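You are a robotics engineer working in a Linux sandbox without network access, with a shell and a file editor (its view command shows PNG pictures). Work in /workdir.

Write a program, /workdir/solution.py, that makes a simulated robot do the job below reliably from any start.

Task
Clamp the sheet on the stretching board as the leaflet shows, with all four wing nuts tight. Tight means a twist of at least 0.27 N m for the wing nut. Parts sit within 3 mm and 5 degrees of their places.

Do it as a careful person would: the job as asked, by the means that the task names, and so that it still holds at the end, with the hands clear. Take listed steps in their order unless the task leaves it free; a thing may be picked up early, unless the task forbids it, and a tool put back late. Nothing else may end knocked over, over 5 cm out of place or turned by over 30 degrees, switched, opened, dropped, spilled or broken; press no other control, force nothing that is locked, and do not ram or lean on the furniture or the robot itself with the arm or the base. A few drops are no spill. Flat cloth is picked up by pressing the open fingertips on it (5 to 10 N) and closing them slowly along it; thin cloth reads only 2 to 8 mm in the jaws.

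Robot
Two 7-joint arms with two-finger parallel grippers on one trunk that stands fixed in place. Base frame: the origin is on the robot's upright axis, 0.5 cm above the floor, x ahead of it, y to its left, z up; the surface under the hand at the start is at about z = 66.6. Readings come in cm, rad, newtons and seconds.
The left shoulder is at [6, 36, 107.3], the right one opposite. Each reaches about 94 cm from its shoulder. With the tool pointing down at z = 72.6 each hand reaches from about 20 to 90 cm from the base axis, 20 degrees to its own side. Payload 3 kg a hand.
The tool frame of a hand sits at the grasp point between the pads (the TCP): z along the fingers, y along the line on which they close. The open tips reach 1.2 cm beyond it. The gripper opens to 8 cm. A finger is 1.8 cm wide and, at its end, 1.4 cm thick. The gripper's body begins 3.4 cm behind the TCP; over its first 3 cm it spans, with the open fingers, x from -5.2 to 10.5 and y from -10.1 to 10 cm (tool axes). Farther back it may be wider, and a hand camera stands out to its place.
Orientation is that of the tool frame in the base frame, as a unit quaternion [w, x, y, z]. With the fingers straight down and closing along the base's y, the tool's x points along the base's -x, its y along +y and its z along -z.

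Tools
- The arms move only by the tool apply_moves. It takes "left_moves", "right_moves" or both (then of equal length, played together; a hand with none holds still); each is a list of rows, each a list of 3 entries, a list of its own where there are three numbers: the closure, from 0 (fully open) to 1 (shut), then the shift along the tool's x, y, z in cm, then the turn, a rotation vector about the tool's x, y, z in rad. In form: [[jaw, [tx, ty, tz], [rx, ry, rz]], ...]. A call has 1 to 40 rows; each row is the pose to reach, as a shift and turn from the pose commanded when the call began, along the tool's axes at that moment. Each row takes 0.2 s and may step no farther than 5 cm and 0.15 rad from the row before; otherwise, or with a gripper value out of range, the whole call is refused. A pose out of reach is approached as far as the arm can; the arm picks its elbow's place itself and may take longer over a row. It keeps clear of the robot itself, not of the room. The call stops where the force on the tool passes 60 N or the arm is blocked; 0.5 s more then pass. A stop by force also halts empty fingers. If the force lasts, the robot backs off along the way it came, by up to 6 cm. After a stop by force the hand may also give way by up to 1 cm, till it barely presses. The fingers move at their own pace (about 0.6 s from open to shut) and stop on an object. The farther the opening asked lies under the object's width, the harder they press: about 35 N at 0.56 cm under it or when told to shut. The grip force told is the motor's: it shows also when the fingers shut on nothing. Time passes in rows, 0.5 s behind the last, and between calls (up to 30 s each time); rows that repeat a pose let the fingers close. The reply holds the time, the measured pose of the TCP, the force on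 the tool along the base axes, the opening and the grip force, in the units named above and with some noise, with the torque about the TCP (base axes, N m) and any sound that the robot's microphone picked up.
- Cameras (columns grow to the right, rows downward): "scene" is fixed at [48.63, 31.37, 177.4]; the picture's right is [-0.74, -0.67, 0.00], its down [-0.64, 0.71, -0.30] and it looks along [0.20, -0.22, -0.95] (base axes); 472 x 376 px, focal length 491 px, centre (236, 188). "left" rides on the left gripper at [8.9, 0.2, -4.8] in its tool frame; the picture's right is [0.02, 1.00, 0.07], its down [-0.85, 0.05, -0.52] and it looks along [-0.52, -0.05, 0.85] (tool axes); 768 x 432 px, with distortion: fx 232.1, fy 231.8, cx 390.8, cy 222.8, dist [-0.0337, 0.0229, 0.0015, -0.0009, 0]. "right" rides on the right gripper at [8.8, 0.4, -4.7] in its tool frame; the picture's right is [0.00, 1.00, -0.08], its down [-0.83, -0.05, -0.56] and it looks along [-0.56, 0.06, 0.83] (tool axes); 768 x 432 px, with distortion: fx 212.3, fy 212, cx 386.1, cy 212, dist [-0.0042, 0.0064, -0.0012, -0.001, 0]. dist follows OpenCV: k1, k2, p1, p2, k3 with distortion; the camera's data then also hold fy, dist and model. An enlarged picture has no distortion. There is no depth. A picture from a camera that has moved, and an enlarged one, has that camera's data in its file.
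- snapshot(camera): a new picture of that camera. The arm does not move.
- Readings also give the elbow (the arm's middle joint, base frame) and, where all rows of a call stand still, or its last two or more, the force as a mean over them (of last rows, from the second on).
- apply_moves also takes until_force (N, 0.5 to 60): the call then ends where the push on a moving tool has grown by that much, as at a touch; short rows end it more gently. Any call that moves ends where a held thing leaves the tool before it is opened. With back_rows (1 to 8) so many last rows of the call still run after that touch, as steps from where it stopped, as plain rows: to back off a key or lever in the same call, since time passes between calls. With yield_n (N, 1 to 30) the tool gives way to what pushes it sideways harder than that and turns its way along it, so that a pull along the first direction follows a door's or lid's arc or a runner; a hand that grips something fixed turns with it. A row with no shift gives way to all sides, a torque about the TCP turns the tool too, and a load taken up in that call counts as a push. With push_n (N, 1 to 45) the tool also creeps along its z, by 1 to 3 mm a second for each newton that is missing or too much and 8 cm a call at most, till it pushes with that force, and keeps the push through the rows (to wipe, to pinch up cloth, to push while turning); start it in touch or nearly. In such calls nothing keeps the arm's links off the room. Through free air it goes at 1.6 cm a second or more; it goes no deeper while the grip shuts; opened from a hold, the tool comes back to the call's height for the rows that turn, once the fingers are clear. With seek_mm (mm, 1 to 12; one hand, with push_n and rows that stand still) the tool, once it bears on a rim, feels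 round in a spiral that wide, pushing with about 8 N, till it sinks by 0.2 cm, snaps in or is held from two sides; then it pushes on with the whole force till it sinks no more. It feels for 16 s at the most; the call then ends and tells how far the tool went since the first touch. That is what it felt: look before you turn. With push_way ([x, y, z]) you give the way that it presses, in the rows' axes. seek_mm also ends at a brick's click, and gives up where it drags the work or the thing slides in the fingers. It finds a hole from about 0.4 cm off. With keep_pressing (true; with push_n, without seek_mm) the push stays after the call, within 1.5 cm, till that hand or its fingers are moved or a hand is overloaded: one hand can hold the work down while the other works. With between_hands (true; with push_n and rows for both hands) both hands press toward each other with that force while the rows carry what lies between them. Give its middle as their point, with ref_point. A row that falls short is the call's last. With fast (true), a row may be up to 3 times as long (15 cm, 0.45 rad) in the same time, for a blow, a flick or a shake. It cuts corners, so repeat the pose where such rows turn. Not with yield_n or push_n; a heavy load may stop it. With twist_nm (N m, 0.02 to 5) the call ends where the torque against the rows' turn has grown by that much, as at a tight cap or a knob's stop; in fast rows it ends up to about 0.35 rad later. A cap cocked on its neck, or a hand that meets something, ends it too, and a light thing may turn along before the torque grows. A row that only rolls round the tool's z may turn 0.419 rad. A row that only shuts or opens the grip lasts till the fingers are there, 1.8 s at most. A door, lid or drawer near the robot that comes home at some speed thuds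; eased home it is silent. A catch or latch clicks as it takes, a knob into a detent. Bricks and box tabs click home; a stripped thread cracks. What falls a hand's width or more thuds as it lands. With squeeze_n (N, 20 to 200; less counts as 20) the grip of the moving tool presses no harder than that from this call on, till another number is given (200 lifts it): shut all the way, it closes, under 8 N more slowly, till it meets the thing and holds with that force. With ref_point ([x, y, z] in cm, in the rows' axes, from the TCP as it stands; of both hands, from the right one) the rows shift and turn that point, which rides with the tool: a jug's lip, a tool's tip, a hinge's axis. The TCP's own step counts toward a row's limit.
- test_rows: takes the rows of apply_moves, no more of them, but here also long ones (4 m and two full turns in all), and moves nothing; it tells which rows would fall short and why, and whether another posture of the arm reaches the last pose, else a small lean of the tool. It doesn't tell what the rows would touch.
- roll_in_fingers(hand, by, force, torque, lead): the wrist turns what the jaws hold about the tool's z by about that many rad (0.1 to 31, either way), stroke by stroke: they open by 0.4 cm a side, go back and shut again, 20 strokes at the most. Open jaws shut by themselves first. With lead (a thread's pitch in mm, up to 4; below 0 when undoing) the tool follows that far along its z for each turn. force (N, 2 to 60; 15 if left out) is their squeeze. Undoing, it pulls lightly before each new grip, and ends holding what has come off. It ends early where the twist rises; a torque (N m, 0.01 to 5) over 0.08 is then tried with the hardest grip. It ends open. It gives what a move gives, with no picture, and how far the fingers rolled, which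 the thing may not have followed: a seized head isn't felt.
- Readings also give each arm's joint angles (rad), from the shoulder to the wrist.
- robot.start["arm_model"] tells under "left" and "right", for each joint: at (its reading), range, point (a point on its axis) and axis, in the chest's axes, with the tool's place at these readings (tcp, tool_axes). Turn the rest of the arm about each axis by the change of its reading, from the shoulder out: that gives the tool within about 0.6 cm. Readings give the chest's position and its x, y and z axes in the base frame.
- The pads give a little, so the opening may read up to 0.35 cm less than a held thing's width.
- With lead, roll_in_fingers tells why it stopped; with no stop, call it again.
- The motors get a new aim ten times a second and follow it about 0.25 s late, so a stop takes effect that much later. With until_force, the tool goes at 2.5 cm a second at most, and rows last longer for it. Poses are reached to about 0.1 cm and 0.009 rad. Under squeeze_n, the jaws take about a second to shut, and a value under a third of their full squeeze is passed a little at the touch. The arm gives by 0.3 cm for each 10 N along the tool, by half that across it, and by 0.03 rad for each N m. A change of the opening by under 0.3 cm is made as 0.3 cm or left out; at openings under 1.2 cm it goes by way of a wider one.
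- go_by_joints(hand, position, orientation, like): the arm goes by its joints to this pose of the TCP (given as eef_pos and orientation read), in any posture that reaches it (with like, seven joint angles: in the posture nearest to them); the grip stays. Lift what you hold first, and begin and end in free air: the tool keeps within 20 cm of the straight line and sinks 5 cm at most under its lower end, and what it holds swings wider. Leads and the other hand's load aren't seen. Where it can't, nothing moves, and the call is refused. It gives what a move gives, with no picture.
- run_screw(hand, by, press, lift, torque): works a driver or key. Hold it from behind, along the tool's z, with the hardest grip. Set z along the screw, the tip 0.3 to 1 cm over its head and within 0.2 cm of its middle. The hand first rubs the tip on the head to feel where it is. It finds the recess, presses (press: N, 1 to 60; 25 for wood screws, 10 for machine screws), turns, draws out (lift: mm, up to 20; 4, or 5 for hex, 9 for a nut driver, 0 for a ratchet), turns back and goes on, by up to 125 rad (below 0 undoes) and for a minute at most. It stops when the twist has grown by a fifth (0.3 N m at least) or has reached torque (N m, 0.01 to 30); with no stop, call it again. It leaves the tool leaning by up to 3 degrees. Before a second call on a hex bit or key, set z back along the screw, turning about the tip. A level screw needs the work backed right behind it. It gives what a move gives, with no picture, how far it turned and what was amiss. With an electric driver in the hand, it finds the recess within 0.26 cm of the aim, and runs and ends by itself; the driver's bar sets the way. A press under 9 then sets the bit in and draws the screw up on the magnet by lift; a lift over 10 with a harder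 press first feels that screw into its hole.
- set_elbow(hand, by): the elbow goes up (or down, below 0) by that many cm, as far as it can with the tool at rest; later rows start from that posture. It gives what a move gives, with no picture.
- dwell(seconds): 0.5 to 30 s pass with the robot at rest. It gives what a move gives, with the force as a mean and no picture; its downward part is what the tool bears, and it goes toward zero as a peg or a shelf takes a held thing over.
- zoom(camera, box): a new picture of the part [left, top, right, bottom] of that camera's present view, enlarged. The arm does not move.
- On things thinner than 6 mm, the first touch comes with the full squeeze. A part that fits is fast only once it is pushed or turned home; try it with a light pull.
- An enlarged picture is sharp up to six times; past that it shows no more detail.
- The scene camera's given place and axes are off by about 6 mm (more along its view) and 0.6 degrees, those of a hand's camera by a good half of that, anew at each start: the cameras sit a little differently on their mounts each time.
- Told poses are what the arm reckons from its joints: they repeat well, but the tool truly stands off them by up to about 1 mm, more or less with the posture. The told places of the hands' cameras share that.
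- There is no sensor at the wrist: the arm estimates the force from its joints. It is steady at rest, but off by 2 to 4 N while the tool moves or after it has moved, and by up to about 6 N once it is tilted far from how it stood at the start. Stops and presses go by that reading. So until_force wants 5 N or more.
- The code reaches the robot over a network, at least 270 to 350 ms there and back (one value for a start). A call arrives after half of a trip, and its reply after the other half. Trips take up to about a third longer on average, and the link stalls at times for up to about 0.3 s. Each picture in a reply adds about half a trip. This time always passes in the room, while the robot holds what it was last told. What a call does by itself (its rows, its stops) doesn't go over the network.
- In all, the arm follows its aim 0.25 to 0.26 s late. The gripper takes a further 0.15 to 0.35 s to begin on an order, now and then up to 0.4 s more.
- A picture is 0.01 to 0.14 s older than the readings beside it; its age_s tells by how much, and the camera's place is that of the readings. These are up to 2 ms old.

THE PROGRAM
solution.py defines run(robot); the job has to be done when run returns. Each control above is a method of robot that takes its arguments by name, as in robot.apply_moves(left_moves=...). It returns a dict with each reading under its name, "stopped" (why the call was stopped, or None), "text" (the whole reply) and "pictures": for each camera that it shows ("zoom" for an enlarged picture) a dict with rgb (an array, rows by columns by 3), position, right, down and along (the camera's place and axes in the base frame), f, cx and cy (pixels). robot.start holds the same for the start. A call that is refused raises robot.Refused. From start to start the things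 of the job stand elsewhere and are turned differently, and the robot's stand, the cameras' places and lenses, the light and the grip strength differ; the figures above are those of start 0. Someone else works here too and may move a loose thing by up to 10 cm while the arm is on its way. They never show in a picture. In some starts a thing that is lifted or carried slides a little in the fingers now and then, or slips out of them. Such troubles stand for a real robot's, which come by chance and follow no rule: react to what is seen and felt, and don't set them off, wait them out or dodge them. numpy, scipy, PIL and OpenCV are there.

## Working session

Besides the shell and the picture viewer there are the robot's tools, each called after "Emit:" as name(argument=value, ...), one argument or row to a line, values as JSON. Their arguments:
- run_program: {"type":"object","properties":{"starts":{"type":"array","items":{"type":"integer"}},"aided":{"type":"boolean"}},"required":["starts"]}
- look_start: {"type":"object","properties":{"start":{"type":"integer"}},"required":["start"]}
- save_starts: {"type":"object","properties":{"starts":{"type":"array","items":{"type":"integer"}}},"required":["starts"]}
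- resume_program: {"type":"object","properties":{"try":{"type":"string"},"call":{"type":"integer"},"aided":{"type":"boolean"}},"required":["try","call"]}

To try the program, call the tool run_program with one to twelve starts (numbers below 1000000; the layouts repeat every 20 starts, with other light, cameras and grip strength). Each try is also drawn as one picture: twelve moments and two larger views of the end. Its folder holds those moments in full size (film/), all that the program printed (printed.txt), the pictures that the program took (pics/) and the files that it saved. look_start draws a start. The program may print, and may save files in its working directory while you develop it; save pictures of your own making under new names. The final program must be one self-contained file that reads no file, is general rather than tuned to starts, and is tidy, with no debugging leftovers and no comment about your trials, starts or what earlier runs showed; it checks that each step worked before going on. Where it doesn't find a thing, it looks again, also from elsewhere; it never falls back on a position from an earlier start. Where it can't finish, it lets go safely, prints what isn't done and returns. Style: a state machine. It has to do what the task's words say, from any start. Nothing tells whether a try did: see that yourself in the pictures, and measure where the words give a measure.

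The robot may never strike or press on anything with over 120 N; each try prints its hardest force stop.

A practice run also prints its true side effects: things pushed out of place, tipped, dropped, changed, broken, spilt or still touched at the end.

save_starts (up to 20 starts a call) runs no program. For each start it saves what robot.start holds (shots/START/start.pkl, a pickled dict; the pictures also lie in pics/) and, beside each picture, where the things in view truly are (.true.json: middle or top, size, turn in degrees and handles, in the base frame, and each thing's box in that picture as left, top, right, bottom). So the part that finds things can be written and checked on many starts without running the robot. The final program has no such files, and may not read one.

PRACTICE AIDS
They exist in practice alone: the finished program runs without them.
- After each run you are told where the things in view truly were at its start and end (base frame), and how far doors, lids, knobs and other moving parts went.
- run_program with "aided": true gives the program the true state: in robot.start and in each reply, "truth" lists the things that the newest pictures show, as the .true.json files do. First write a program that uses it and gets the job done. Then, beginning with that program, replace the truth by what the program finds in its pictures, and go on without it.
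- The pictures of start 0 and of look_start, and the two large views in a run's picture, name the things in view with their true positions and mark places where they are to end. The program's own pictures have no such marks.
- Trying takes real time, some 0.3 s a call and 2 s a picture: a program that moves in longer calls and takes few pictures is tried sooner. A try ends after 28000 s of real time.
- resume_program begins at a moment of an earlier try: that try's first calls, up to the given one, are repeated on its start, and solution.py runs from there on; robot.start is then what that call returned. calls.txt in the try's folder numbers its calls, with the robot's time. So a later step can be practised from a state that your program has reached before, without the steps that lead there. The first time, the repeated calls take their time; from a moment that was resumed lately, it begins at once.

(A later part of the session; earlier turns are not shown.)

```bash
        rig.go(hand, rig.pose(hand)[0] + 4 * UP, within=2.0)
        return self.survey

    def fetch_bar(self):
        site, hand = self.site, self.grasp.hand
        self.mover.track_board(hand)
        self.measure_studs(hand, self.stud, bearing(site.stud(self.stud[1]) - site.stud(self.stud[0])))
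        self.take(200)
        if abs(self.rig.width(hand) - site.kit.bar_width) > 0.5:
            raise Trouble("the bar sits askew in the jaws")
        if self.held.axes[0, 0] > 0:
            self.held = end_for_end(self.held)
        return self.seat_bar

    def see_held_bar(self, spread, slides=(0.0,)):
        """Measure how the bar sits in the jaws; gives where it is."""
        rig, hand = self.rig, self.hand
        place, axes = rig.pose(hand)
        view = rig.picture(hand, place + box([0, 10], [-2, 2], [0, 1]) @ axes.T)
        tool = rig.tool_in(hand, view)
        guesses = [absolute(self.held._replace(place=self.held.place + [slide, 0, 0]), *tool) for slide in slides]
        fits = [fit_part([view], self.site.kit, guess, spread, (0.4, 0.15, 0.06, 0.03), pivot=tool[0]) for guess in guesses]
        bar, support = max(fits, key=lambda fit: fit[1][0] - 0.03 * norm(fit[0].place - guesses[0].place))
        if support[0] < 0.4:
            raise Trouble("the bar doesn't show in the jaws")
        self.held = relative(bar, *tool)
        return bar

    def seat_bar(self):
        """Lower the bar over both studs; an end that lands on its stud is tried again a little to the side."""
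        rig, site, kit, hand = self.rig, self.site, self.site.kit, self.hand
        near, far = self.tops
        lap = kit.bar_height / 2 if self.held.kind == "long" else 0.0
        top = (near[2] + far[2]) / 2
        along = unit(flat(far - near))
        across = np.cross(UP, along)
        both = iter([(0, 0), (0.15, 0), (-0.15, 0), (0, 0.15), (0, -0.15), (0.3, 0), (-0.3, 0), (0.15, 0.15), (-0.15, -0.15)])
        single = iter([0.14, -0.28, 0.42, -0.56, 0.7, -0.84])
        common, sideways, measure = (0, 0), np.zeros(2), True
        while True:
            ends = [at_height(end, top - lap) + along * common[0] + across * (common[1] + s) for end, s in zip(self.tops, sideways)]
            middle, axes = np.mean(ends, axis=0), turn(UP * bearing(ends[1] - ends[0]))
            if measure:
                over_sheet = middle + 1.8 * UP + 2.5 * along + 5 * unit(flat(site.middle - middle))
                place, tool = tool_for(self.held, over_sheet + UP * lap, axes)
                self.mover.travel(hand, within_reach(hand, place, tool), tool, held=self.held, hold=2)
                self.see_held_bar([0.5, 0.1, 0.2, 0.01, 0.05, 0.02], (0.0, -0.7, 0.7, -1.4, 1.4))
                rig.go(hand, *tool_for(self.held, middle + (1.0 + lap) * UP, axes))
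            place, tool = tool_for(self.held, middle, axes)
            rig.go(hand, place + 0.4 * UP, tool, within=0.05, hold=1, step=0.5)
            rig.touch_down(hand, place[2] - 0.6, force=8, step=0.08)
            bar = self.see_held_bar([0.03, 0.01, 0.05, 0.003, 0.05, 0.002])
            sunk = np.array([end[2] - (bar.place + bar.axes[:, 0] * ((end - middle) @ along))[2] > 0.3 for end in ends])
            if sunk.all():
                break
            rig.go(hand, rig.pose(hand)[0] + (1.6 + lap) * UP, step=0.4)
            change = next(single if sunk.any() else both, None)
            if change is None:
                raise Trouble("the bar's holes don't find the studs")
            measure = change == (0, 0)
            if sunk.any():
                sideways[~sunk] += change
            else:
                common = change
        rest = place[2] - (top - lap - site.sheet[2])
        for force in (8, 14, 20):
            rig.touch_down(hand, rest - 0.15, force=force, step=0.15)
            if rig.pose(hand)[0][2] < rest + 0.2:
                break
        self.let_go()
        return self.check_bar

    def check_bar(self):
        site = self.site
        site.seated.add(self.seat)
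        try:
            view = self.mover.track_board(self.hand)
            wanted = site.bar_in(self.seat)
            bar, support = fit_part([view], site.kit, wanted, [0.05, 0.3, 0.3, 0.005, 0.05, 0.05], (0.5, 0.25, 0.12))
            if support[0] < 0.5 or np.abs(np.vstack(site.kit.shape(bar)) - np.vstack(site.kit.shape(wanted))).max() > 0.5:
                raise Trouble("the bar doesn't lie in its place")
        except Trouble:
            site.seated.discard(self.seat)
            raise
        return self.choose

    # ---- the wing nuts

    def plan_nut(self):
        """Take the nut: to its stud if it stands upright for the right hand, else to be stood up on the sheet."""
        site, wanted = self.site, nearer_hand(self.site.stud(self.stud))
        point = at_height(site.kit.middle(self.part), site.level(self.part.place) + 0.7)
        nut = self.mover.measure_nut(wanted if norm(point - site.middle) < 9 else nearer_hand(point), point)
        site.replace(self.part, nut)
        if nut is None:
            raise Trouble("no wing nut is where one was seen")
        self.part, self.grasp = nut, self.planner.nut_grasp(nut, wanted)
        if self.grasp is None:
            self.planner.failed.append(Grasp(wanted, nut.place, np.eye(3), 0.0, 0.0))
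            raise Trouble("there is no way to take hold of a wing nut")
        held = relative(nut, self.grasp.place, self.grasp.axes)
        ready = (nut.axes[2, 2] > 0.97 and held.axes[2, 2] < -0.99 and abs(held.axes[1, 0]) > 0.9
                 and can_reach(self.grasp.hand, site.stud(self.stud), FINGERS_DOWN, 0.0))
        if ready:
            self.mover.track_board(self.grasp.hand)
            self.measure_studs(self.grasp.hand, [self.stud])
        self.take(200 if ready else 25)
        return self.start_nut if ready else self.put_down

    def start_nut(self):
        """Feel the nut onto the stud and give it its first half turn."""
        rig, kit, hand, top = self.rig, self.site.kit, self.hand, self.tops[0]
        axes = tool_axes(self.planner.stroke_start(hand, top))
        place = top - axes @ (self.held.place * [0.5, 0, 1])
        self.mover.travel(hand, place + 1.5 * UP, axes, held=self.held, hold=2)
        view = rig.picture(hand, top + box([-2.2, 2.2], [-2.2, 2.2], [1, 3.5]))
        expected = absolute(self.held, *rig.tool_in(hand, view))
        nut, support = fit_part([view], kit, expected, [0.2, 0.1, 0.05, 0.2, 0.02, 0.1], (0.3, 0.15, 0.06), strength=leaving_brass)
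        if abs(rig.width(hand) - kit.span) > 0.4 or support[0] < 0.5 or norm(nut.place - expected.place) > 0.35 or nut.axes[2, 2] < 0.985:
            return self.put_down
        rig.go(hand, place + 0.3 * UP, axes, step=0.5, within=0.1)
        rig.play({hand: [(1.0, STILL, STILL)] * 4}, push_n=8, seek_mm=4)
        if not 0.22 < place[2] - rig.pose(hand)[0][2] < 0.85:
            rig.go(hand, rig.pose(hand)[0] + 2.5 * UP, step=0.5, within=2.0)
            raise Trouble("the nut didn't go onto the stud")
        self.held = None
        self.site.capped.add(self.stud)
        rig.spin(hand, np.pi, 0.3, push_n=6, twist_nm=0.45)
        self.let_go()
        return self.tighten

    def see_nut_on_stud(self):
        site = self.site
        top = site.stud(self.stud)
        nut = self.mover.measure_nut(self.hand, top + 0.2 * UP)
        if nut is None or norm(flat(nut.place - top)) > 1.0 or nut.axes[2, 2] < 0.95:
            site.capped.discard(self.stud)
            raise Trouble("the nut doesn't sit on its stud")
        return nut

    def tighten(self):
        """Turn the nut by its hub, half a turn at a time, till the twist stops the hand twice in a row."""
        rig, site, kit = self.rig, self.site, self.site.kit
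        hand = self.hand = self.hand if can_reach(self.hand, site.stud(self.stud), FINGERS_DOWN, 0.0) else OTHER[self.hand]
        nut, bar_top = self.see_nut_on_stud(), site.sheet[2] + kit.bar_height
        place, opening = at_height(nut.place, bar_top + TIP + 0.35), kit.span + 1.1
        start = self.planner.stroke_start(hand, place)
        axes = tool_axes(start - (start - bearing(nut.axes[:, 0])) % np.pi)
        self.mover.travel(hand, place + 3.5 * UP, axes, opening=opening)
        rig.go(hand, place + 0.8 * UP, axes, step=1.0, within=0.1)
        if rig.touch_down(hand, place[2], force=8):
            rig.go(hand, rig.pose(hand)[0] + 0.35 * UP)
        end = rig.yaw(hand) - (bearing(nut.axes[:, 0]) - start) % np.pi
        rig.set_jaws(hand, 0.0, squeeze_n=200)
        stops = 0
        for _ in range(36):
            if not 0.6 < rig.width(hand) / kit.wide < 1.9:
                raise Trouble("the jaws aren't on the nut's hub")
            before = rig.yaw(hand)
            stopped = rig.spin(hand, max(before - end, 0.3), 0.08 if stops else 0.25, twist_nm=TWIST)
            if stopped and "torque" not in stopped:
                raise Trouble(stopped)
            stops = 0 if not stopped else stops + 1 if before - rig.yaw(hand) < 0.3 else 1
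            if stops == 2:
                break
            if not stopped:
                back = [(closure(opening), STILL, -UP * np.pi * i / 8) for i in range(9)]
                rig.play({hand: back[:1] + back + [(1.0, *back[-1][1:])] * 2})
        else:
            raise Trouble("the nut turns without getting tight")
        self.let_go()
        if self.see_nut_on_stud().place[2] > bar_top + 0.3:
            raise Trouble("the nut is stuck above the bar")
        site.tight.add(self.stud)
        return self.choose

    # ---- when something goes wrong, and at the end

    def recover(self):
        """Free the hands, then look at everything again."""
        rig = self.rig
        if self.held is not None and rig.width(self.hand) > 0.2:
            try:
                self.put_down()
            except Trouble:
                rig.touch_down(self.hand, self.site.table + TIP, force=8, step=0.4)
        self.held = None
        for hand in HANDS:
            if self.site is not None and rig.pose(hand)[0][2] < self.site.table + 10:
                rig.set_jaws(hand, max(rig.width(hand) + 1.0, 2.5) if rig.jaw[hand] == 1.0 else rig.width(hand))
                rig.move(hand, at_height(rig.pose(hand)[0], self.site.table + 11), step=1.5)
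        return self.survey if self.stud_heights else self.find_board

    def finish(self):
        if self.site is None:
            print("Not done: the stretching board wasn't found.")
            return
        for step in [self.recover] + [lambda hand=hand: self.mover.park(hand) for hand in HANDS]:
            try:
                step()
            except Trouble as trouble:
                print(f"While taking the hands away: {trouble}")
        bars, nuts = 4 - len(self.site.seated), 4 - len(self.site.tight)
        if bars or nuts:
            print(f"Not done: {bars} bars are not in place and {nuts} wing nuts are not tight.")
        elif self.board_home is not None:
            print("The sheet is clamped, but the board is not back in its place.")
        else:
            print("Done: all four bars are in place and all four wing nuts are tight.")


def run(robot):
    Job(robot).run()
EOF
python3 - <<'EOF'
s=open('/workdir/src/e_find.py').read()
s=s.replace("def fit_part(views, kit, part, spread, reaches, **search):","def fit_part(views, kit, part, spread, reaches, pivot=None, **search):").replace("    pivot = kit.middle(part)\n","    pivot = kit.middle(part) if pivot is None else pivot\n")
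open('/workdir/src/e_find.py','w').write(s)
s=open('/workdir/src/h_job.py').read()
s=s.replace("np.vstack(site.kit.shape(self.part)) + ring(1.0, 0, 1))","corners(site.kit.block(self.part)._replace(half=site.kit.size[self.part.kind] / 2 + 0.8)))")
open('/workdir/src/h_job.py','w').write(s)
EOF
cat > dev/tail.py <<'EOF'


# ======== development logging (not part of the final program)
import pickle, time, traceback
np.set_printoptions(precision=2, suppress=True, linewidth=200)
_F = None; _J = None; _PICS = []
def L(*a):
    print('%6.1f #%d' % (_J.rig.now['clock'], _J.rig.calls), *a, file=_F); _F.flush()
def _truth(P, names=('nut', 'bar')):
    T = [t for t in _J.rig.now.get('truth', []) if t['name'].endswith(names)]
    if not T: return ''
    t = min(T, key=lambda t: norm(np.array(t['centre']) - P)); return 'TRUE %s y%s t%s' % (t['centre'], t['yaw'], t['tilt'])
def _fmt(v):
    if isinstance(v, Part): return '%s%s x%s z%s' % (v.kind, v.place, v.axes[:, 0], v.axes[:, 2])
    if isinstance(v, Grasp): return 'grasp %s %s yaw %.2f pitch %.2f open %.1f cost %.2f' % (v.hand, v.place, bearing(-v.axes[:, 0]), np.arcsin(v.axes[2, 0]), v.opening, v.cost)
    if isinstance(v, Block): return 'B%s' % v.middle
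    if isinstance(v, dict): return str({k: _fmt(x) for k, x in v.items()})
    if isinstance(v, (list, tuple)): return '(' + ', '.join(_fmt(x) for x in v) + ')'
    if isinstance(v, np.ndarray) and v.shape == (3, 3): return 'yaw %.2f pitch %.2f' % (bearing(-v[:, 0]), np.arcsin(v[2, 0]))
    if isinstance(v, float): return '%.2f' % v
    return getattr(v, '__name__', str(v))
def _spy(owner, name, extra=None):
    f = owner[name] if isinstance(owner, dict) else getattr(owner, name)
    def g(*a, **k):
        try: r = f(*a, **k)
        except Trouble as e: L('  !!', name, e); raise
        L('  ' * (owner is not Job), name, '->', _fmt(r) if not isinstance(r, View) else '', extra(r, a) if extra else ''); return r
    g.__name__ = name
    owner.__setitem__(name, g) if isinstance(owner, dict) else setattr(owner, name, g)
_call = Rig.call; Rig.calls = 0
def _c(self, control, **k):
    self.calls += 1; r = _call(self, control, **k)
    if control == 'apply_moves' and (r['stopped'] or set(k) & {'until_force', 'twist_nm', 'push_n', 'squeeze_n'}):
        h = 'left' if 'left_moves' in k else 'right'
        L('     ', h[0], {a: b for a, b in k.items() if 'moves' not in a}, r[h + '_eef_pos'], 'yaw %.2f' % self.yaw(h), 'F', r[h + '_force'], 'Mz', r[h + '_moment'][2], 'w', r[h + '_gripper_width'], (r['stopped'] or '')[:80])
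    if control == 'test_rows' and any('fall short' in a for a in r): L('     test', [str(b)[:150] for a, b in r.items() if 'fall short' in a])
    for line in r.get('text', '').split('\n'):
        if control == 'apply_moves' and not line.startswith(('left_', 'right_', 'chest', 'clock', 'stopped', 'left joints', 'right joints')): L('     TEXT', line[:160])
    return r
Rig.call = _c
_pic = Rig.picture
def _p(self, camera, around=None):
    v = _pic(self, camera, around); d = dict(v.__dict__); del d['smooth']
    d['rgb'] = cv2.imencode('.jpg', d['rgb'], [cv2.IMWRITE_JPEG_QUALITY, 97, cv2.IMWRITE_JPEG_SAMPLING_FACTOR, cv2.IMWRITE_JPEG_SAMPLING_FACTOR_444])[1]; d['free'] = cv2.imencode('.png', d['free'])[1]
    s = _J.site
    _PICS.append(dict(call=self.calls, by=[f.name for f in traceback.extract_stack()[:-1] if f.name not in ('g', 'run')][-4:], camera=camera, view=d, truth=self.now.get('truth'),
                      sheet=None if s is None else s.sheet.copy(), high=None if s is None else s.kit.high, seated=None if s is None else set(s.seated), held=None if _J.held is None else tuple(_J.held), pose=self.pose(camera) if camera in HANDS else None))
    return v
Rig.picture = _p
for n in 'find_board calibrate survey choose draw_board return_board put_down relay_bar part_bars fetch_bar seat_bar check_bar plan_nut start_nut tighten recover'.split(): _spy(Job, n)
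_spy(Job, 'see_held_bar', lambda r, a: _truth(r.place, 'bar') + ' HELD ' + _fmt(_J.held))
_spy(Mover, 'measure_stud', lambda r, a: 'off %s kz %.3f' % (r - _J.site.stud(a[2]), _J.site.kit.high))
_spy(Mover, 'measure_nut', lambda r, a: _truth(a[2], 'nut'))
for n in 'bar_grasp nut_grasp put_down'.split(): _spy(Planner, n)
for n in 'find_surroundings room_in_front'.split(): _spy(globals(), n)
_spy(globals(), 'fit_board', lambda r, a: _truth(0, 'board'))
_fp = fit_part
def fit_part(views, kit, part, *a, **k):
    r = _fp(views, kit, part, *a, **k); by = traceback.extract_stack()[-2].name
    if by in ('take', 'check_bar', 'start_nut'): L('   fit in', by, 'shift', r[0].place - part.place, 'turn', turn_vector(r[0].axes @ part.axes.T), 'sup', np.array(r[1]), _truth(part.place))
    return r
_sv = Job.survey
def survey(self):
    r = _sv(self); L('   loose', [(p.kind, np.round(p.place, 1).tolist()) for p in self.site.loose], 'table %.2f' % self.site.table); return r
Job.survey = survey
MAX_TROUBLES = 8
def run(robot):
    global _F, _J
    _F = open('log.txt', 'w'); _J = Job(robot)
    try: _J.run()
    finally: pickle.dump(_PICS, open('views.pkl', 'wb'))
EOF
cat > mk.sh <<'EOF'
#!/bin/sh
# mk.sh [dev files...]: builds solution.py from the sources, plus any development add-ons
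cd /workdir; cat src/[a-h]*.py "$@" > solution.py; python3 -c "import solution"
EOF
chmod +x mk.sh; ./mk.sh dev/tail.py; wc -l solution.py; df -h /workdir | tail -1
```

```text
1816 solution.py
/dev/vda        252G  2.2G   80G   3% /
```

Emit:
run_program(
  starts=[107,112,118],
  aided=true,
)

```text
start 107: the program ran to its end; ended at 202 s after 117 calls; force stops 0; side effects: none; picture: runs/016_start107/film.png
truly, at the start (base frame, cm): stretching board middle [50.7, 5.9, 66.4], turned 83.0 degrees; short clamp bar middle [47.2, 31.6, 65.7], turned -177.0 degrees; long clamp bar middle [48.2, 25.7, 65.7], turned 4.0 degrees; short clamp bar middle [43.1, -27.8, 65.7], turned -167.0 degrees; long clamp bar middle [44.0, -21.8, 65.7], turned -173.0 degrees; wing nut middle [61.2, 31.1, 65.7], turned 81.0 degrees; wing nut middle [46.3, 37.4, 65.7], turned -169.0 degrees; wing nut middle [56.6, -28.1, 65.7], turned -26.0 degrees; wing nut middle [49.3, -38.9, 65.2], turned 26.0 degrees; clamp bar tray middle [49.3, 31.8, 65.1], turned -90.0 degrees; wing nut tray middle [44.2, -26.1, 65.1], turned -83.0 degrees; stretcher leaflet middle [78.0, 4.7, 76.1], turned -105.0 degrees
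truly, at the end (base frame, cm): stretching board middle [50.7, 5.9, 66.4], turned 83.0 degrees; short clamp bar middle [47.2, 31.6, 65.7], turned -177.0 degrees; long clamp bar middle [48.2, 25.7, 65.7], turned 4.0 degrees; short clamp bar middle [43.1, -27.8, 65.7], turned -167.0 degrees; long clamp bar middle [44.0, -21.8, 65.7], turned -173.0 degrees; wing nut middle [61.2, 31.1, 65.7], turned 81.0 degrees; wing nut middle [46.3, 37.4, 65.7], turned -169.0 degrees; wing nut middle [56.6, -28.1, 65.7], turned -26.0 degrees; wing nut middle [49.3, -38.9, 65.2], turned 26.0 degrees; clamp bar tray middle [49.3, 31.8, 65.1], turned -90.0 degrees; wing nut tray middle [44.2, -26.1, 65.1], turned -83.0 degrees; sample pan tin middle [48.3, -69.6, 66.4], turned -18.0 degrees; teal mailer left inner wall middle [48.8, -77.7, 65.7], turned to -0.0 degrees (shut 90.0, open 0.0)
truly, parts that move: teal mailer left inner wall turns from 90 (shut) to 0 (open) degrees: -0 at the start, -0 to -0 on the way, -0 at the end
choose: no loose short bar is in sight
survey: the left hand fell short by 16.2 cm
survey: the left hand fell short by 7.3 cm
survey: the left hand fell short by 11.6 cm
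survey: the left hand fell short by 17.3 cm
survey: the left hand fell short by 11.7 cm
survey: the left hand fell short by 10.5 cm
survey: the left hand fell short by 19.5 cm
survey: the left hand fell short by 14.2 cm
While taking the hands away: the left hand fell short by 9.7 cm
Not done: 4 bars are not in place and 4 wing nuts are not tight.

start 112: the program ran to its end; ended at 506 s after 233 calls; force stops 0; side effects: none; picture: runs/016_start112/film.png
truly, at the start (base frame, cm): stretching board middle [45.7, 6.4, 86.0], turned 87.0 degrees; short clamp bar middle [51.8, 38.8, 84.9], turned -176.0 degrees; long clamp bar middle [51.9, 31.1, 84.9], turned 9.0 degrees; short clamp bar middle [43.7, -25.4, 84.9], turned 163.0 degrees; long clamp bar middle [44.7, -15.0, 84.9], turned -1.0 degrees; wing nut middle [52.8, 44.8, 84.8], turned 93.0 degrees; wing nut middle [66.2, 45.8, 84.8], turned -101.0 degrees; wing nut middle [57.9, -31.5, 84.8], turned 89.0 degrees; clamp bar tray middle [52.7, 37.4, 84.1], turned -85.0 degrees; stretcher leaflet middle [81.7, 0.7, 98.5], turned -98.0 degrees; wing nut tray middle [45.1, -23.3, 84.1], turned -93.0 degrees
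truly, at the end (base frame, cm): stretching board middle [45.7, 6.4, 86.0], turned 87.0 degrees; short clamp bar middle [46.4, 20.3, 86.5], turned 177.0 degrees; long clamp bar middle [51.9, 31.1, 84.9], turned 9.0 degrees; short clamp bar middle [43.7, -25.4, 84.9], turned 163.0 degrees; long clamp bar middle [44.7, -15.0, 84.9], turned -1.0 degrees; wing nut middle [52.8, 44.5, 84.8], turned 93.0 degrees; wing nut middle [66.2, 45.5, 84.8], turned -101.0 degrees; wing nut middle [57.9, -31.5, 84.8], turned 89.0 degrees; wing nut middle [41.1, -45.3, 84.1], turned -57.0 degrees; clamp bar tray middle [52.7, 37.4, 84.1], turned -85.0 degrees; wing nut tray middle [45.1, -23.3, 84.1], turned -93.0 degrees; sample pan tin middle [46.8, -75.2, 85.4], turned -11.0 degrees
choose: no loose short bar is in sight
choose: no loose short bar is in sight
choose: no loose short bar is in sight
choose: no loose short bar is in sight
choose: no loose short bar is in sight
choose: no loose short bar is in sight
choose: no loose short bar is in sight
choose: no loose short bar is in sight
choose: no loose short bar is in sight
Not done: 3 bars are not in place and 4 wing nuts are not tight.

start 118: the program ran to its end; ended at 630 s after 308 calls; force stops 0; side effects: none; picture: runs/016_start118/film.png
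truly, at the start (base frame, cm): stretching board middle [53.7, -7.0, 80.5], turned 79.0 degrees; short clamp bar middle [54.8, 22.7, 79.5], turned -11.0 degrees; long clamp bar middle [50.1, 16.3, 79.5], turned -11.0 degrees; short clamp bar middle [56.9, -37.1, 79.5], turned 3.0 degrees; long clamp bar middle [58.1, -30.9, 79.5], turned -177.0 degrees; wing nut middle [49.8, 38.3, 78.7], turned 40.0 degrees; wing nut middle [57.4, 38.2, 78.7], turned -68.0 degrees; wing nut middle [69.6, -42.3, 79.4], turned -84.0 degrees; wing nut middle [63.8, -40.4, 79.4], turned 177.0 degrees; wing nut tray middle [55.9, -36.1, 78.7], turned -86.0 degrees; clamp bar tray middle [52.9, 22.9, 78.7], turned -101.0 degrees; stretcher leaflet middle [83.7, -1.7, 92.7], turned -89.0 degrees
truly, at the end (base frame, cm): stretching board middle [53.7, -7.1, 80.5], turned 79.0 degrees; short clamp bar middle [55.9, 5.5, 81.0], turned -11.0 degrees; long clamp bar middle [50.1, 16.3, 79.5], turned -11.0 degrees; short clamp bar middle [56.9, -37.1, 79.5], turned 3.0 degrees; long clamp bar middle [58.1, -30.9, 79.5], turned -177.0 degrees; wing nut middle [49.8, 38.3, 78.7], turned 40.0 degrees; wing nut middle [57.4, 38.2, 78.7], turned -68.0 degrees; wing nut middle [69.6, -42.3, 79.4], turned -84.0 degrees; wing nut middle [63.8, -40.4, 79.4], turned 177.0 degrees; wing nut tray middle [55.9, -36.1, 78.7], turned -86.0 degrees; clamp bar tray middle [52.9, 22.9, 78.7], turned -101.0 degrees
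choose: no loose short bar is in sight
check_bar: the bar doesn't lie in its place
choose: no loose short bar is in sight
choose: no loose short bar is in sight
check_bar: the bar doesn't lie in its place
choose: no loose short bar is in sight
fetch_bar: a stud isn't where the sheet says it is
check_bar: the bar doesn't lie in its place
choose: no loose short bar is in sight
Not done: 4 bars are not in place and 4 wing nuts are not tight.
```

```bash
cd /workdir && ls && ls src dev runs && cat mk.sh && wc -l src/*.py && cat src/a_core.py
```

```text
dev
mk.sh
pics
runs
shots
solution.py
src
start0
tmp
dev:
base.py
chk.py
exp1.py
exp2.py
exp3.py
lib.py
mont.py
ortho.py
t1.py
t2.py
t3.py
t4.py
tail.py
truth.py

runs:
002_start1
003_start0
005_start0
006_start7
007_start7
008_start7
009_start0
009_start10
009_start14
009_start2
009_start3
009_start9
010_start7
011_start7
012_start7
013_start7
014_start7
015_start100
015_start101
015_start102
015_start103
015_start104
015_start105
015_start106
015_start108
015_start109
015_start116
016_start107
016_start112
016_start118

src:
a_core.py
b_sheet.py
c_rig.py
d_site.py
e_find.py
f_move.py
g_plan.py
h_job.py
#!/bin/sh
# mk.sh [dev files...]: builds solution.py from the sources, plus any development add-ons
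cd /workdir; cat src/[a-h]*.py "$@" > solution.py; python3 -c "import solution"
  273 src/a_core.py
   99 src/b_sheet.py
  197 src/c_rig.py
  165 src/d_site.py
  260 src/e_find.py
  127 src/f_move.py
  147 src/g_plan.py
  477 src/h_job.py
 1745 total
import itertools
from collections import namedtuple

import cv2
import numpy as np
from scipy.optimize import least_squares
from scipy.spatial.transform import Rotation

# ------------------------------------------------------------------ geometry

HANDS = ("left", "right")
SIDE = {"left": 1, "right": -1}
OTHER = {"left": "right", "right": "left"}
UP = np.array([0.0, 0.0, 1.0])
STILL = np.zeros(3)
FINGERS_DOWN = np.diag([-1.0, 1.0, -1.0])
TIP = 1.2  # how far the fingertips reach beyond the TCP


def norm(v):
    return float(np.linalg.norm(v))


def unit(v):
    return np.asarray(v, float) / max(norm(v), 1e-9)


def flat(v):
    return np.array([v[0], v[1], 0.0])


def at_height(p, z):
    return np.array([p[0], p[1], z], float)


def heading(angle):
    return np.array([np.cos(angle), np.sin(angle), 0.0])


def bearing(v):
    return float(np.arctan2(v[1], v[0]))


def wrap(angle, period=2 * np.pi):
    return (angle + period / 2) % period - period / 2


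def turn(vector):
    return cv2.Rodrigues(np.asarray(vector, float))[0]


def turn_vector(matrix):
    return Rotation.from_matrix(matrix).as_rotvec()


def tool_axes(yaw, pitch=0.0, roll=0.0):
    """Fingers down, the camera looking along yaw; a positive pitch raises the camera."""
    return turn(UP * yaw) @ FINGERS_DOWN @ turn([roll, pitch, 0.0])


def box(xs, ys, zs):
    return np.array(list(itertools.product(xs, ys, zs)), float)


def ring(radius, z, count=24):
    a = np.arange(count) * 2 * np.pi / count
    return np.column_stack([radius * np.cos(a), radius * np.sin(a), np.full(count, z)])


def placed(parts, origin, axes):
    return [origin + part @ axes.T for part in parts]


def meeting_point(rays):
    """The point nearest to all (origin, direction) rays, and its largest miss."""
    across = [np.eye(3) - np.outer(d, d) for _, d in rays]
    point = np.linalg.lstsq(sum(across), sum(a @ o for a, (o, _) in zip(across, rays)), rcond=None)[0]
    return point, max(norm(a @ (point - o)) for a, (o, _) in zip(across, rays))


# ------------------------------------------------------------------ pictures


class View:
    """A picture as a pinhole view. `fix` corrects the told camera pose, in the camera's axes."""

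    def __init__(self, picture, fix=np.zeros(6)):
        self.rgb = np.ascontiguousarray(picture["rgb"], np.uint8)
        self.size = np.array(self.rgb.shape[1::-1])
        self.focal = np.array([picture["f"], picture.get("fy", picture["f"])], float)
        self.centre = np.array([picture["cx"], picture["cy"]]) - 0.5
        self.free = np.ones(self.rgb.shape[:2], np.uint8)
        if picture.get("dist") is not None:
            k = np.array([[self.focal[0], 0, self.centre[0]], [0, self.focal[1], self.centre[1]], [0, 0, 1]])
            maps = cv2.initUndistortRectifyMap(
                k, np.asarray(picture["dist"], float), None, k, tuple(self.size), cv2.CV_32FC1)
            self.rgb = cv2.remap(self.rgb, *maps, cv2.INTER_CUBIC, borderMode=cv2.BORDER_REPLICATE)
            self.free = cv2.remap(self.free, *maps, cv2.INTER_NEAREST)
        self.smooth = cv2.GaussianBlur(self.rgb.astype(np.float32), (0, 0), 0.9)
        self.told_place = np.array(picture["position"], float)
        self.told_axes = Rotation.from_matrix(
            np.column_stack([picture[name] for name in ("right", "down", "along")])).as_matrix()
        self.correct(fix)

    def correct(self, fix):
        self.place = self.told_place + self.told_axes @ fix[:3]
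        self.axes = self.told_axes @ turn(fix[3:])

    def depth(self, points):
        return (np.asarray(points) - self.place) @ self.axes[:, 2]

    def project(self, points):
        local = (np.asarray(points) - self.place) @ self.axes
        return self.centre + self.focal * local[..., :2] / np.maximum(local[..., 2:], 0.3)

    def ray(self, pixels):
        xy = (np.asarray(pixels, float) - self.centre) / self.focal
        d = xy @ self.axes[:, :2].T + self.axes[:, 2]
        return d / np.linalg.norm(d, axis=-1, keepdims=True)

    def on_level(self, pixels, z):
        d = self.ray(pixels)
        return self.place + d * (z - self.place[2]) / np.minimum(d[..., 2:], -0.02)

    def px_per_cm(self, point):
        return self.focal[0] / max(float(self.depth(point)), 1.0)

    def shows(self, points):
        """Which of the points lie in the picture and are not masked."""
        seen = sample(self.free, self.project(points), cv2.INTER_NEAREST, cv2.BORDER_CONSTANT)
        return (seen > 0) & (self.depth(points) > 0.5)

    def cover(self, parts, grow=0):
        """The mask of the pixels that the convex parts cover."""
        mask = np.zeros(self.free.shape, np.uint8)
        for part in parts:
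            hull = cv2.convexHull(np.round(np.clip(self.project(part), -2e4, 2e4)).astype(np.int32))
            cv2.fillConvexPoly(mask, hull, 1)
            if grow:
                cv2.polylines(mask, [hull], True, 1, 2 * int(grow))
        return mask

    def mask_out(self, parts):
        self.free = self.free & (1 - self.cover(parts))


def sample(image, pixels, how=cv2.INTER_LINEAR, border=cv2.BORDER_REPLICATE):
    pixels = np.asarray(pixels, np.float32)
    grid = pixels.reshape(-1, pixels.shape[-2] if pixels.ndim > 1 else 1, 2)
    return cv2.remap(image, grid, None, how, borderMode=border).reshape(pixels.shape[:-1] + image.shape[2:])


def warmth(rgb):
    return np.log((rgb[..., 0] + 6.0) / (rgb[..., 2] + 6.0))


def redness(rgb):
    return np.log((rgb[..., 0] + 6.0) / (rgb[..., 1] + 6.0))


def contrast(a, b):
    """How unlike two colours are; a change of tint counts more than one of shade."""
    mean = 0.5 * (a + b) + 8.0
    level = np.linalg.norm(mean, axis=-1, keepdims=True)
    step = (b - a) / level
    shade = np.sum(step * mean / level, axis=-1) ** 2
    return np.sqrt(shade + 9.0 * np.maximum(np.sum(step * step, axis=-1) - shade, 0.0))


def to_warmer(inner, outer):
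    return contrast(inner, outer) * (warmth(outer) > warmth(inner))


def to_cooler(inner, outer):
    return contrast(inner, outer) * (warmth(outer) < warmth(inner))


def to_brighter(inner, outer):
    return np.maximum((outer - inner).mean(axis=-1), 0.0) / 100.0


def outline(view, parts, spacing):
    """Points along the outline of a union of convex parts: vertex weights and outward normals."""
    starts = np.cumsum([0] + [len(part) for part in parts])
    vertices = np.vstack(parts)
    pixels, depth = view.project(vertices), np.maximum(view.depth(vertices), 0.3)
    hulls = []
    for first, last in zip(starts, starts[1:]):
        a = first + cv2.convexHull(pixels[first:last].astype(np.float32), returnPoints=False).ravel()
        b = np.roll(a, -1)
        step = pixels[b] - pixels[a]
        length = np.linalg.norm(step, axis=1) + 1e-9
        hulls.append((a, b, length, np.column_stack([step[:, 1], -step[:, 0]]) / length[:, None]))
    all_weights, all_normals = [], []
    for a, b, length, normal in hulls:
        ends = np.cumsum(length)
        along = np.arange(spacing / 2, ends[-1], max(spacing, ends[-1] / 600))
        edge = np.searchsorted(ends, along)
        share = 1 - (ends[edge] - along) / length[edge]
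        share = share * depth[a[edge]] / (share * depth[a[edge]] + (1 - share) * depth[b[edge]])
        weights = np.zeros((len(edge), len(vertices)))
        weights[np.arange(len(edge)), a[edge]] = 1 - share
        weights[np.arange(len(edge)), b[edge]] += share
        spots = view.project(weights @ vertices)
        keep = np.ones(len(edge), bool)
        for other, _, _, other_normal in hulls:
            if other is not a:
                keep &= (spots @ other_normal.T - np.sum(pixels[other] * other_normal, axis=1)).max(axis=1) > 0.3
        all_weights.append(weights[keep])
        all_normals.append(normal[edge][keep])
    return np.vstack(all_weights), np.vstack(all_normals)


class Edges:
    """The picture's edges found within `reach` pixels of a model's outline."""

    def __init__(self, view, parts, reach, strength=contrast, wanted=None, floor=0.04):
        weights, normals = outline(view, parts, 4.0)
        points = weights @ np.vstack(parts)
        keep = view.shows(points) if len(points) else np.zeros(0, bool)
        if wanted is not None:
            keep &= wanted(points)
        self.view, self.tried = view, int(keep.sum())
        self.weights, self.normals, self.found = weights[keep], normals[keep], view.project(points[keep])
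        if self.tried:
            self._search(reach, strength, floor)

    def _search(self, reach, strength, floor):
        steps = np.arange(-np.ceil(reach) - 1.5, np.ceil(reach) + 1.6, 0.5)
        lines = self.found[:, None] + self.normals[:, None] * steps[:, None]
        sideways = self.normals[:, None, ::-1] * [1.4, -1.4]
        colour = sum(sample(self.view.smooth, lines + k * sideways) for k in (-1, 0, 1)) / 3
        free = sample(self.view.free, lines, cv2.INTER_NEAREST, cv2.BORDER_CONSTANT)
        power = strength(colour[:, :-4], colour[:, 4:]) * free[:, :-4] * free[:, 4:]
        before, here, after, steps = power[:, :-2], power[:, 1:-1], power[:, 2:], steps[3:-3]
        peaks = here * (here >= before) * (here > after) * (here > floor)
        rows, best = np.arange(len(here)), np.argmax(peaks * np.exp(-(steps / reach) ** 2), axis=1)
        before, here, after = before[rows, best], here[rows, best], after[rows, best]
        offset = steps[best] + 0.25 * (after - before) / np.maximum(2 * here - before - after, 1e-6)
        good = peaks[rows, best] > 0
        self.found = (self.found + self.normals * offset[:, None])[good]
        self.weights, self.normals = self.weights[good], self.normals[good]

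    def misses(self, parts):
        return np.sum((self.view.project(self.weights @ np.vstack(parts)) - self.found) * self.normals, axis=1)

    def support(self, parts, within=1.5):
        return float(np.sum(np.abs(self.misses(parts)) < within)) / max(self.tried, 8)


def robust_fit(misses, start, prior, spread, scale):
    """Parameters near `prior` that make most of the misses small."""
    def residuals(x):
        m = misses(prior + x * spread)
        return np.concatenate([np.sign(m) * np.sqrt(np.log1p((m / scale) ** 2)), x])
    return prior + spread * least_squares(residuals, (start - prior) / spread, method="lm", max_nfev=25 * len(prior),
                                          xtol=1e-4, ftol=1e-4).x


def fit_outline(views, shape, guess, spread, reaches, **search):
    """Fit the parameters of shape() to the views. Reaches are in cm; also gives each view's support."""
    guess, spread = np.array(guess, float), np.array(spread, float)
    x = guess
    for reach in reaches:
        parts = shape(x)
        reach_px = [max(2.5, reach * view.px_per_cm(parts[0].mean(axis=0))) for view in views]
        edges = [Edges(view, parts, px, **search) for view, px in zip(views, reach_px)]

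        def misses(y):
            moved = shape(y)
            return np.concatenate([e.misses(moved) for e in edges])
        x = robust_fit(misses, x, guess, spread, max(0.7, 0.25 * np.mean(reach_px)))
    return x, [e.support(shape(x), 0.6 * px) for e, px in zip(edges, reach_px)]
```

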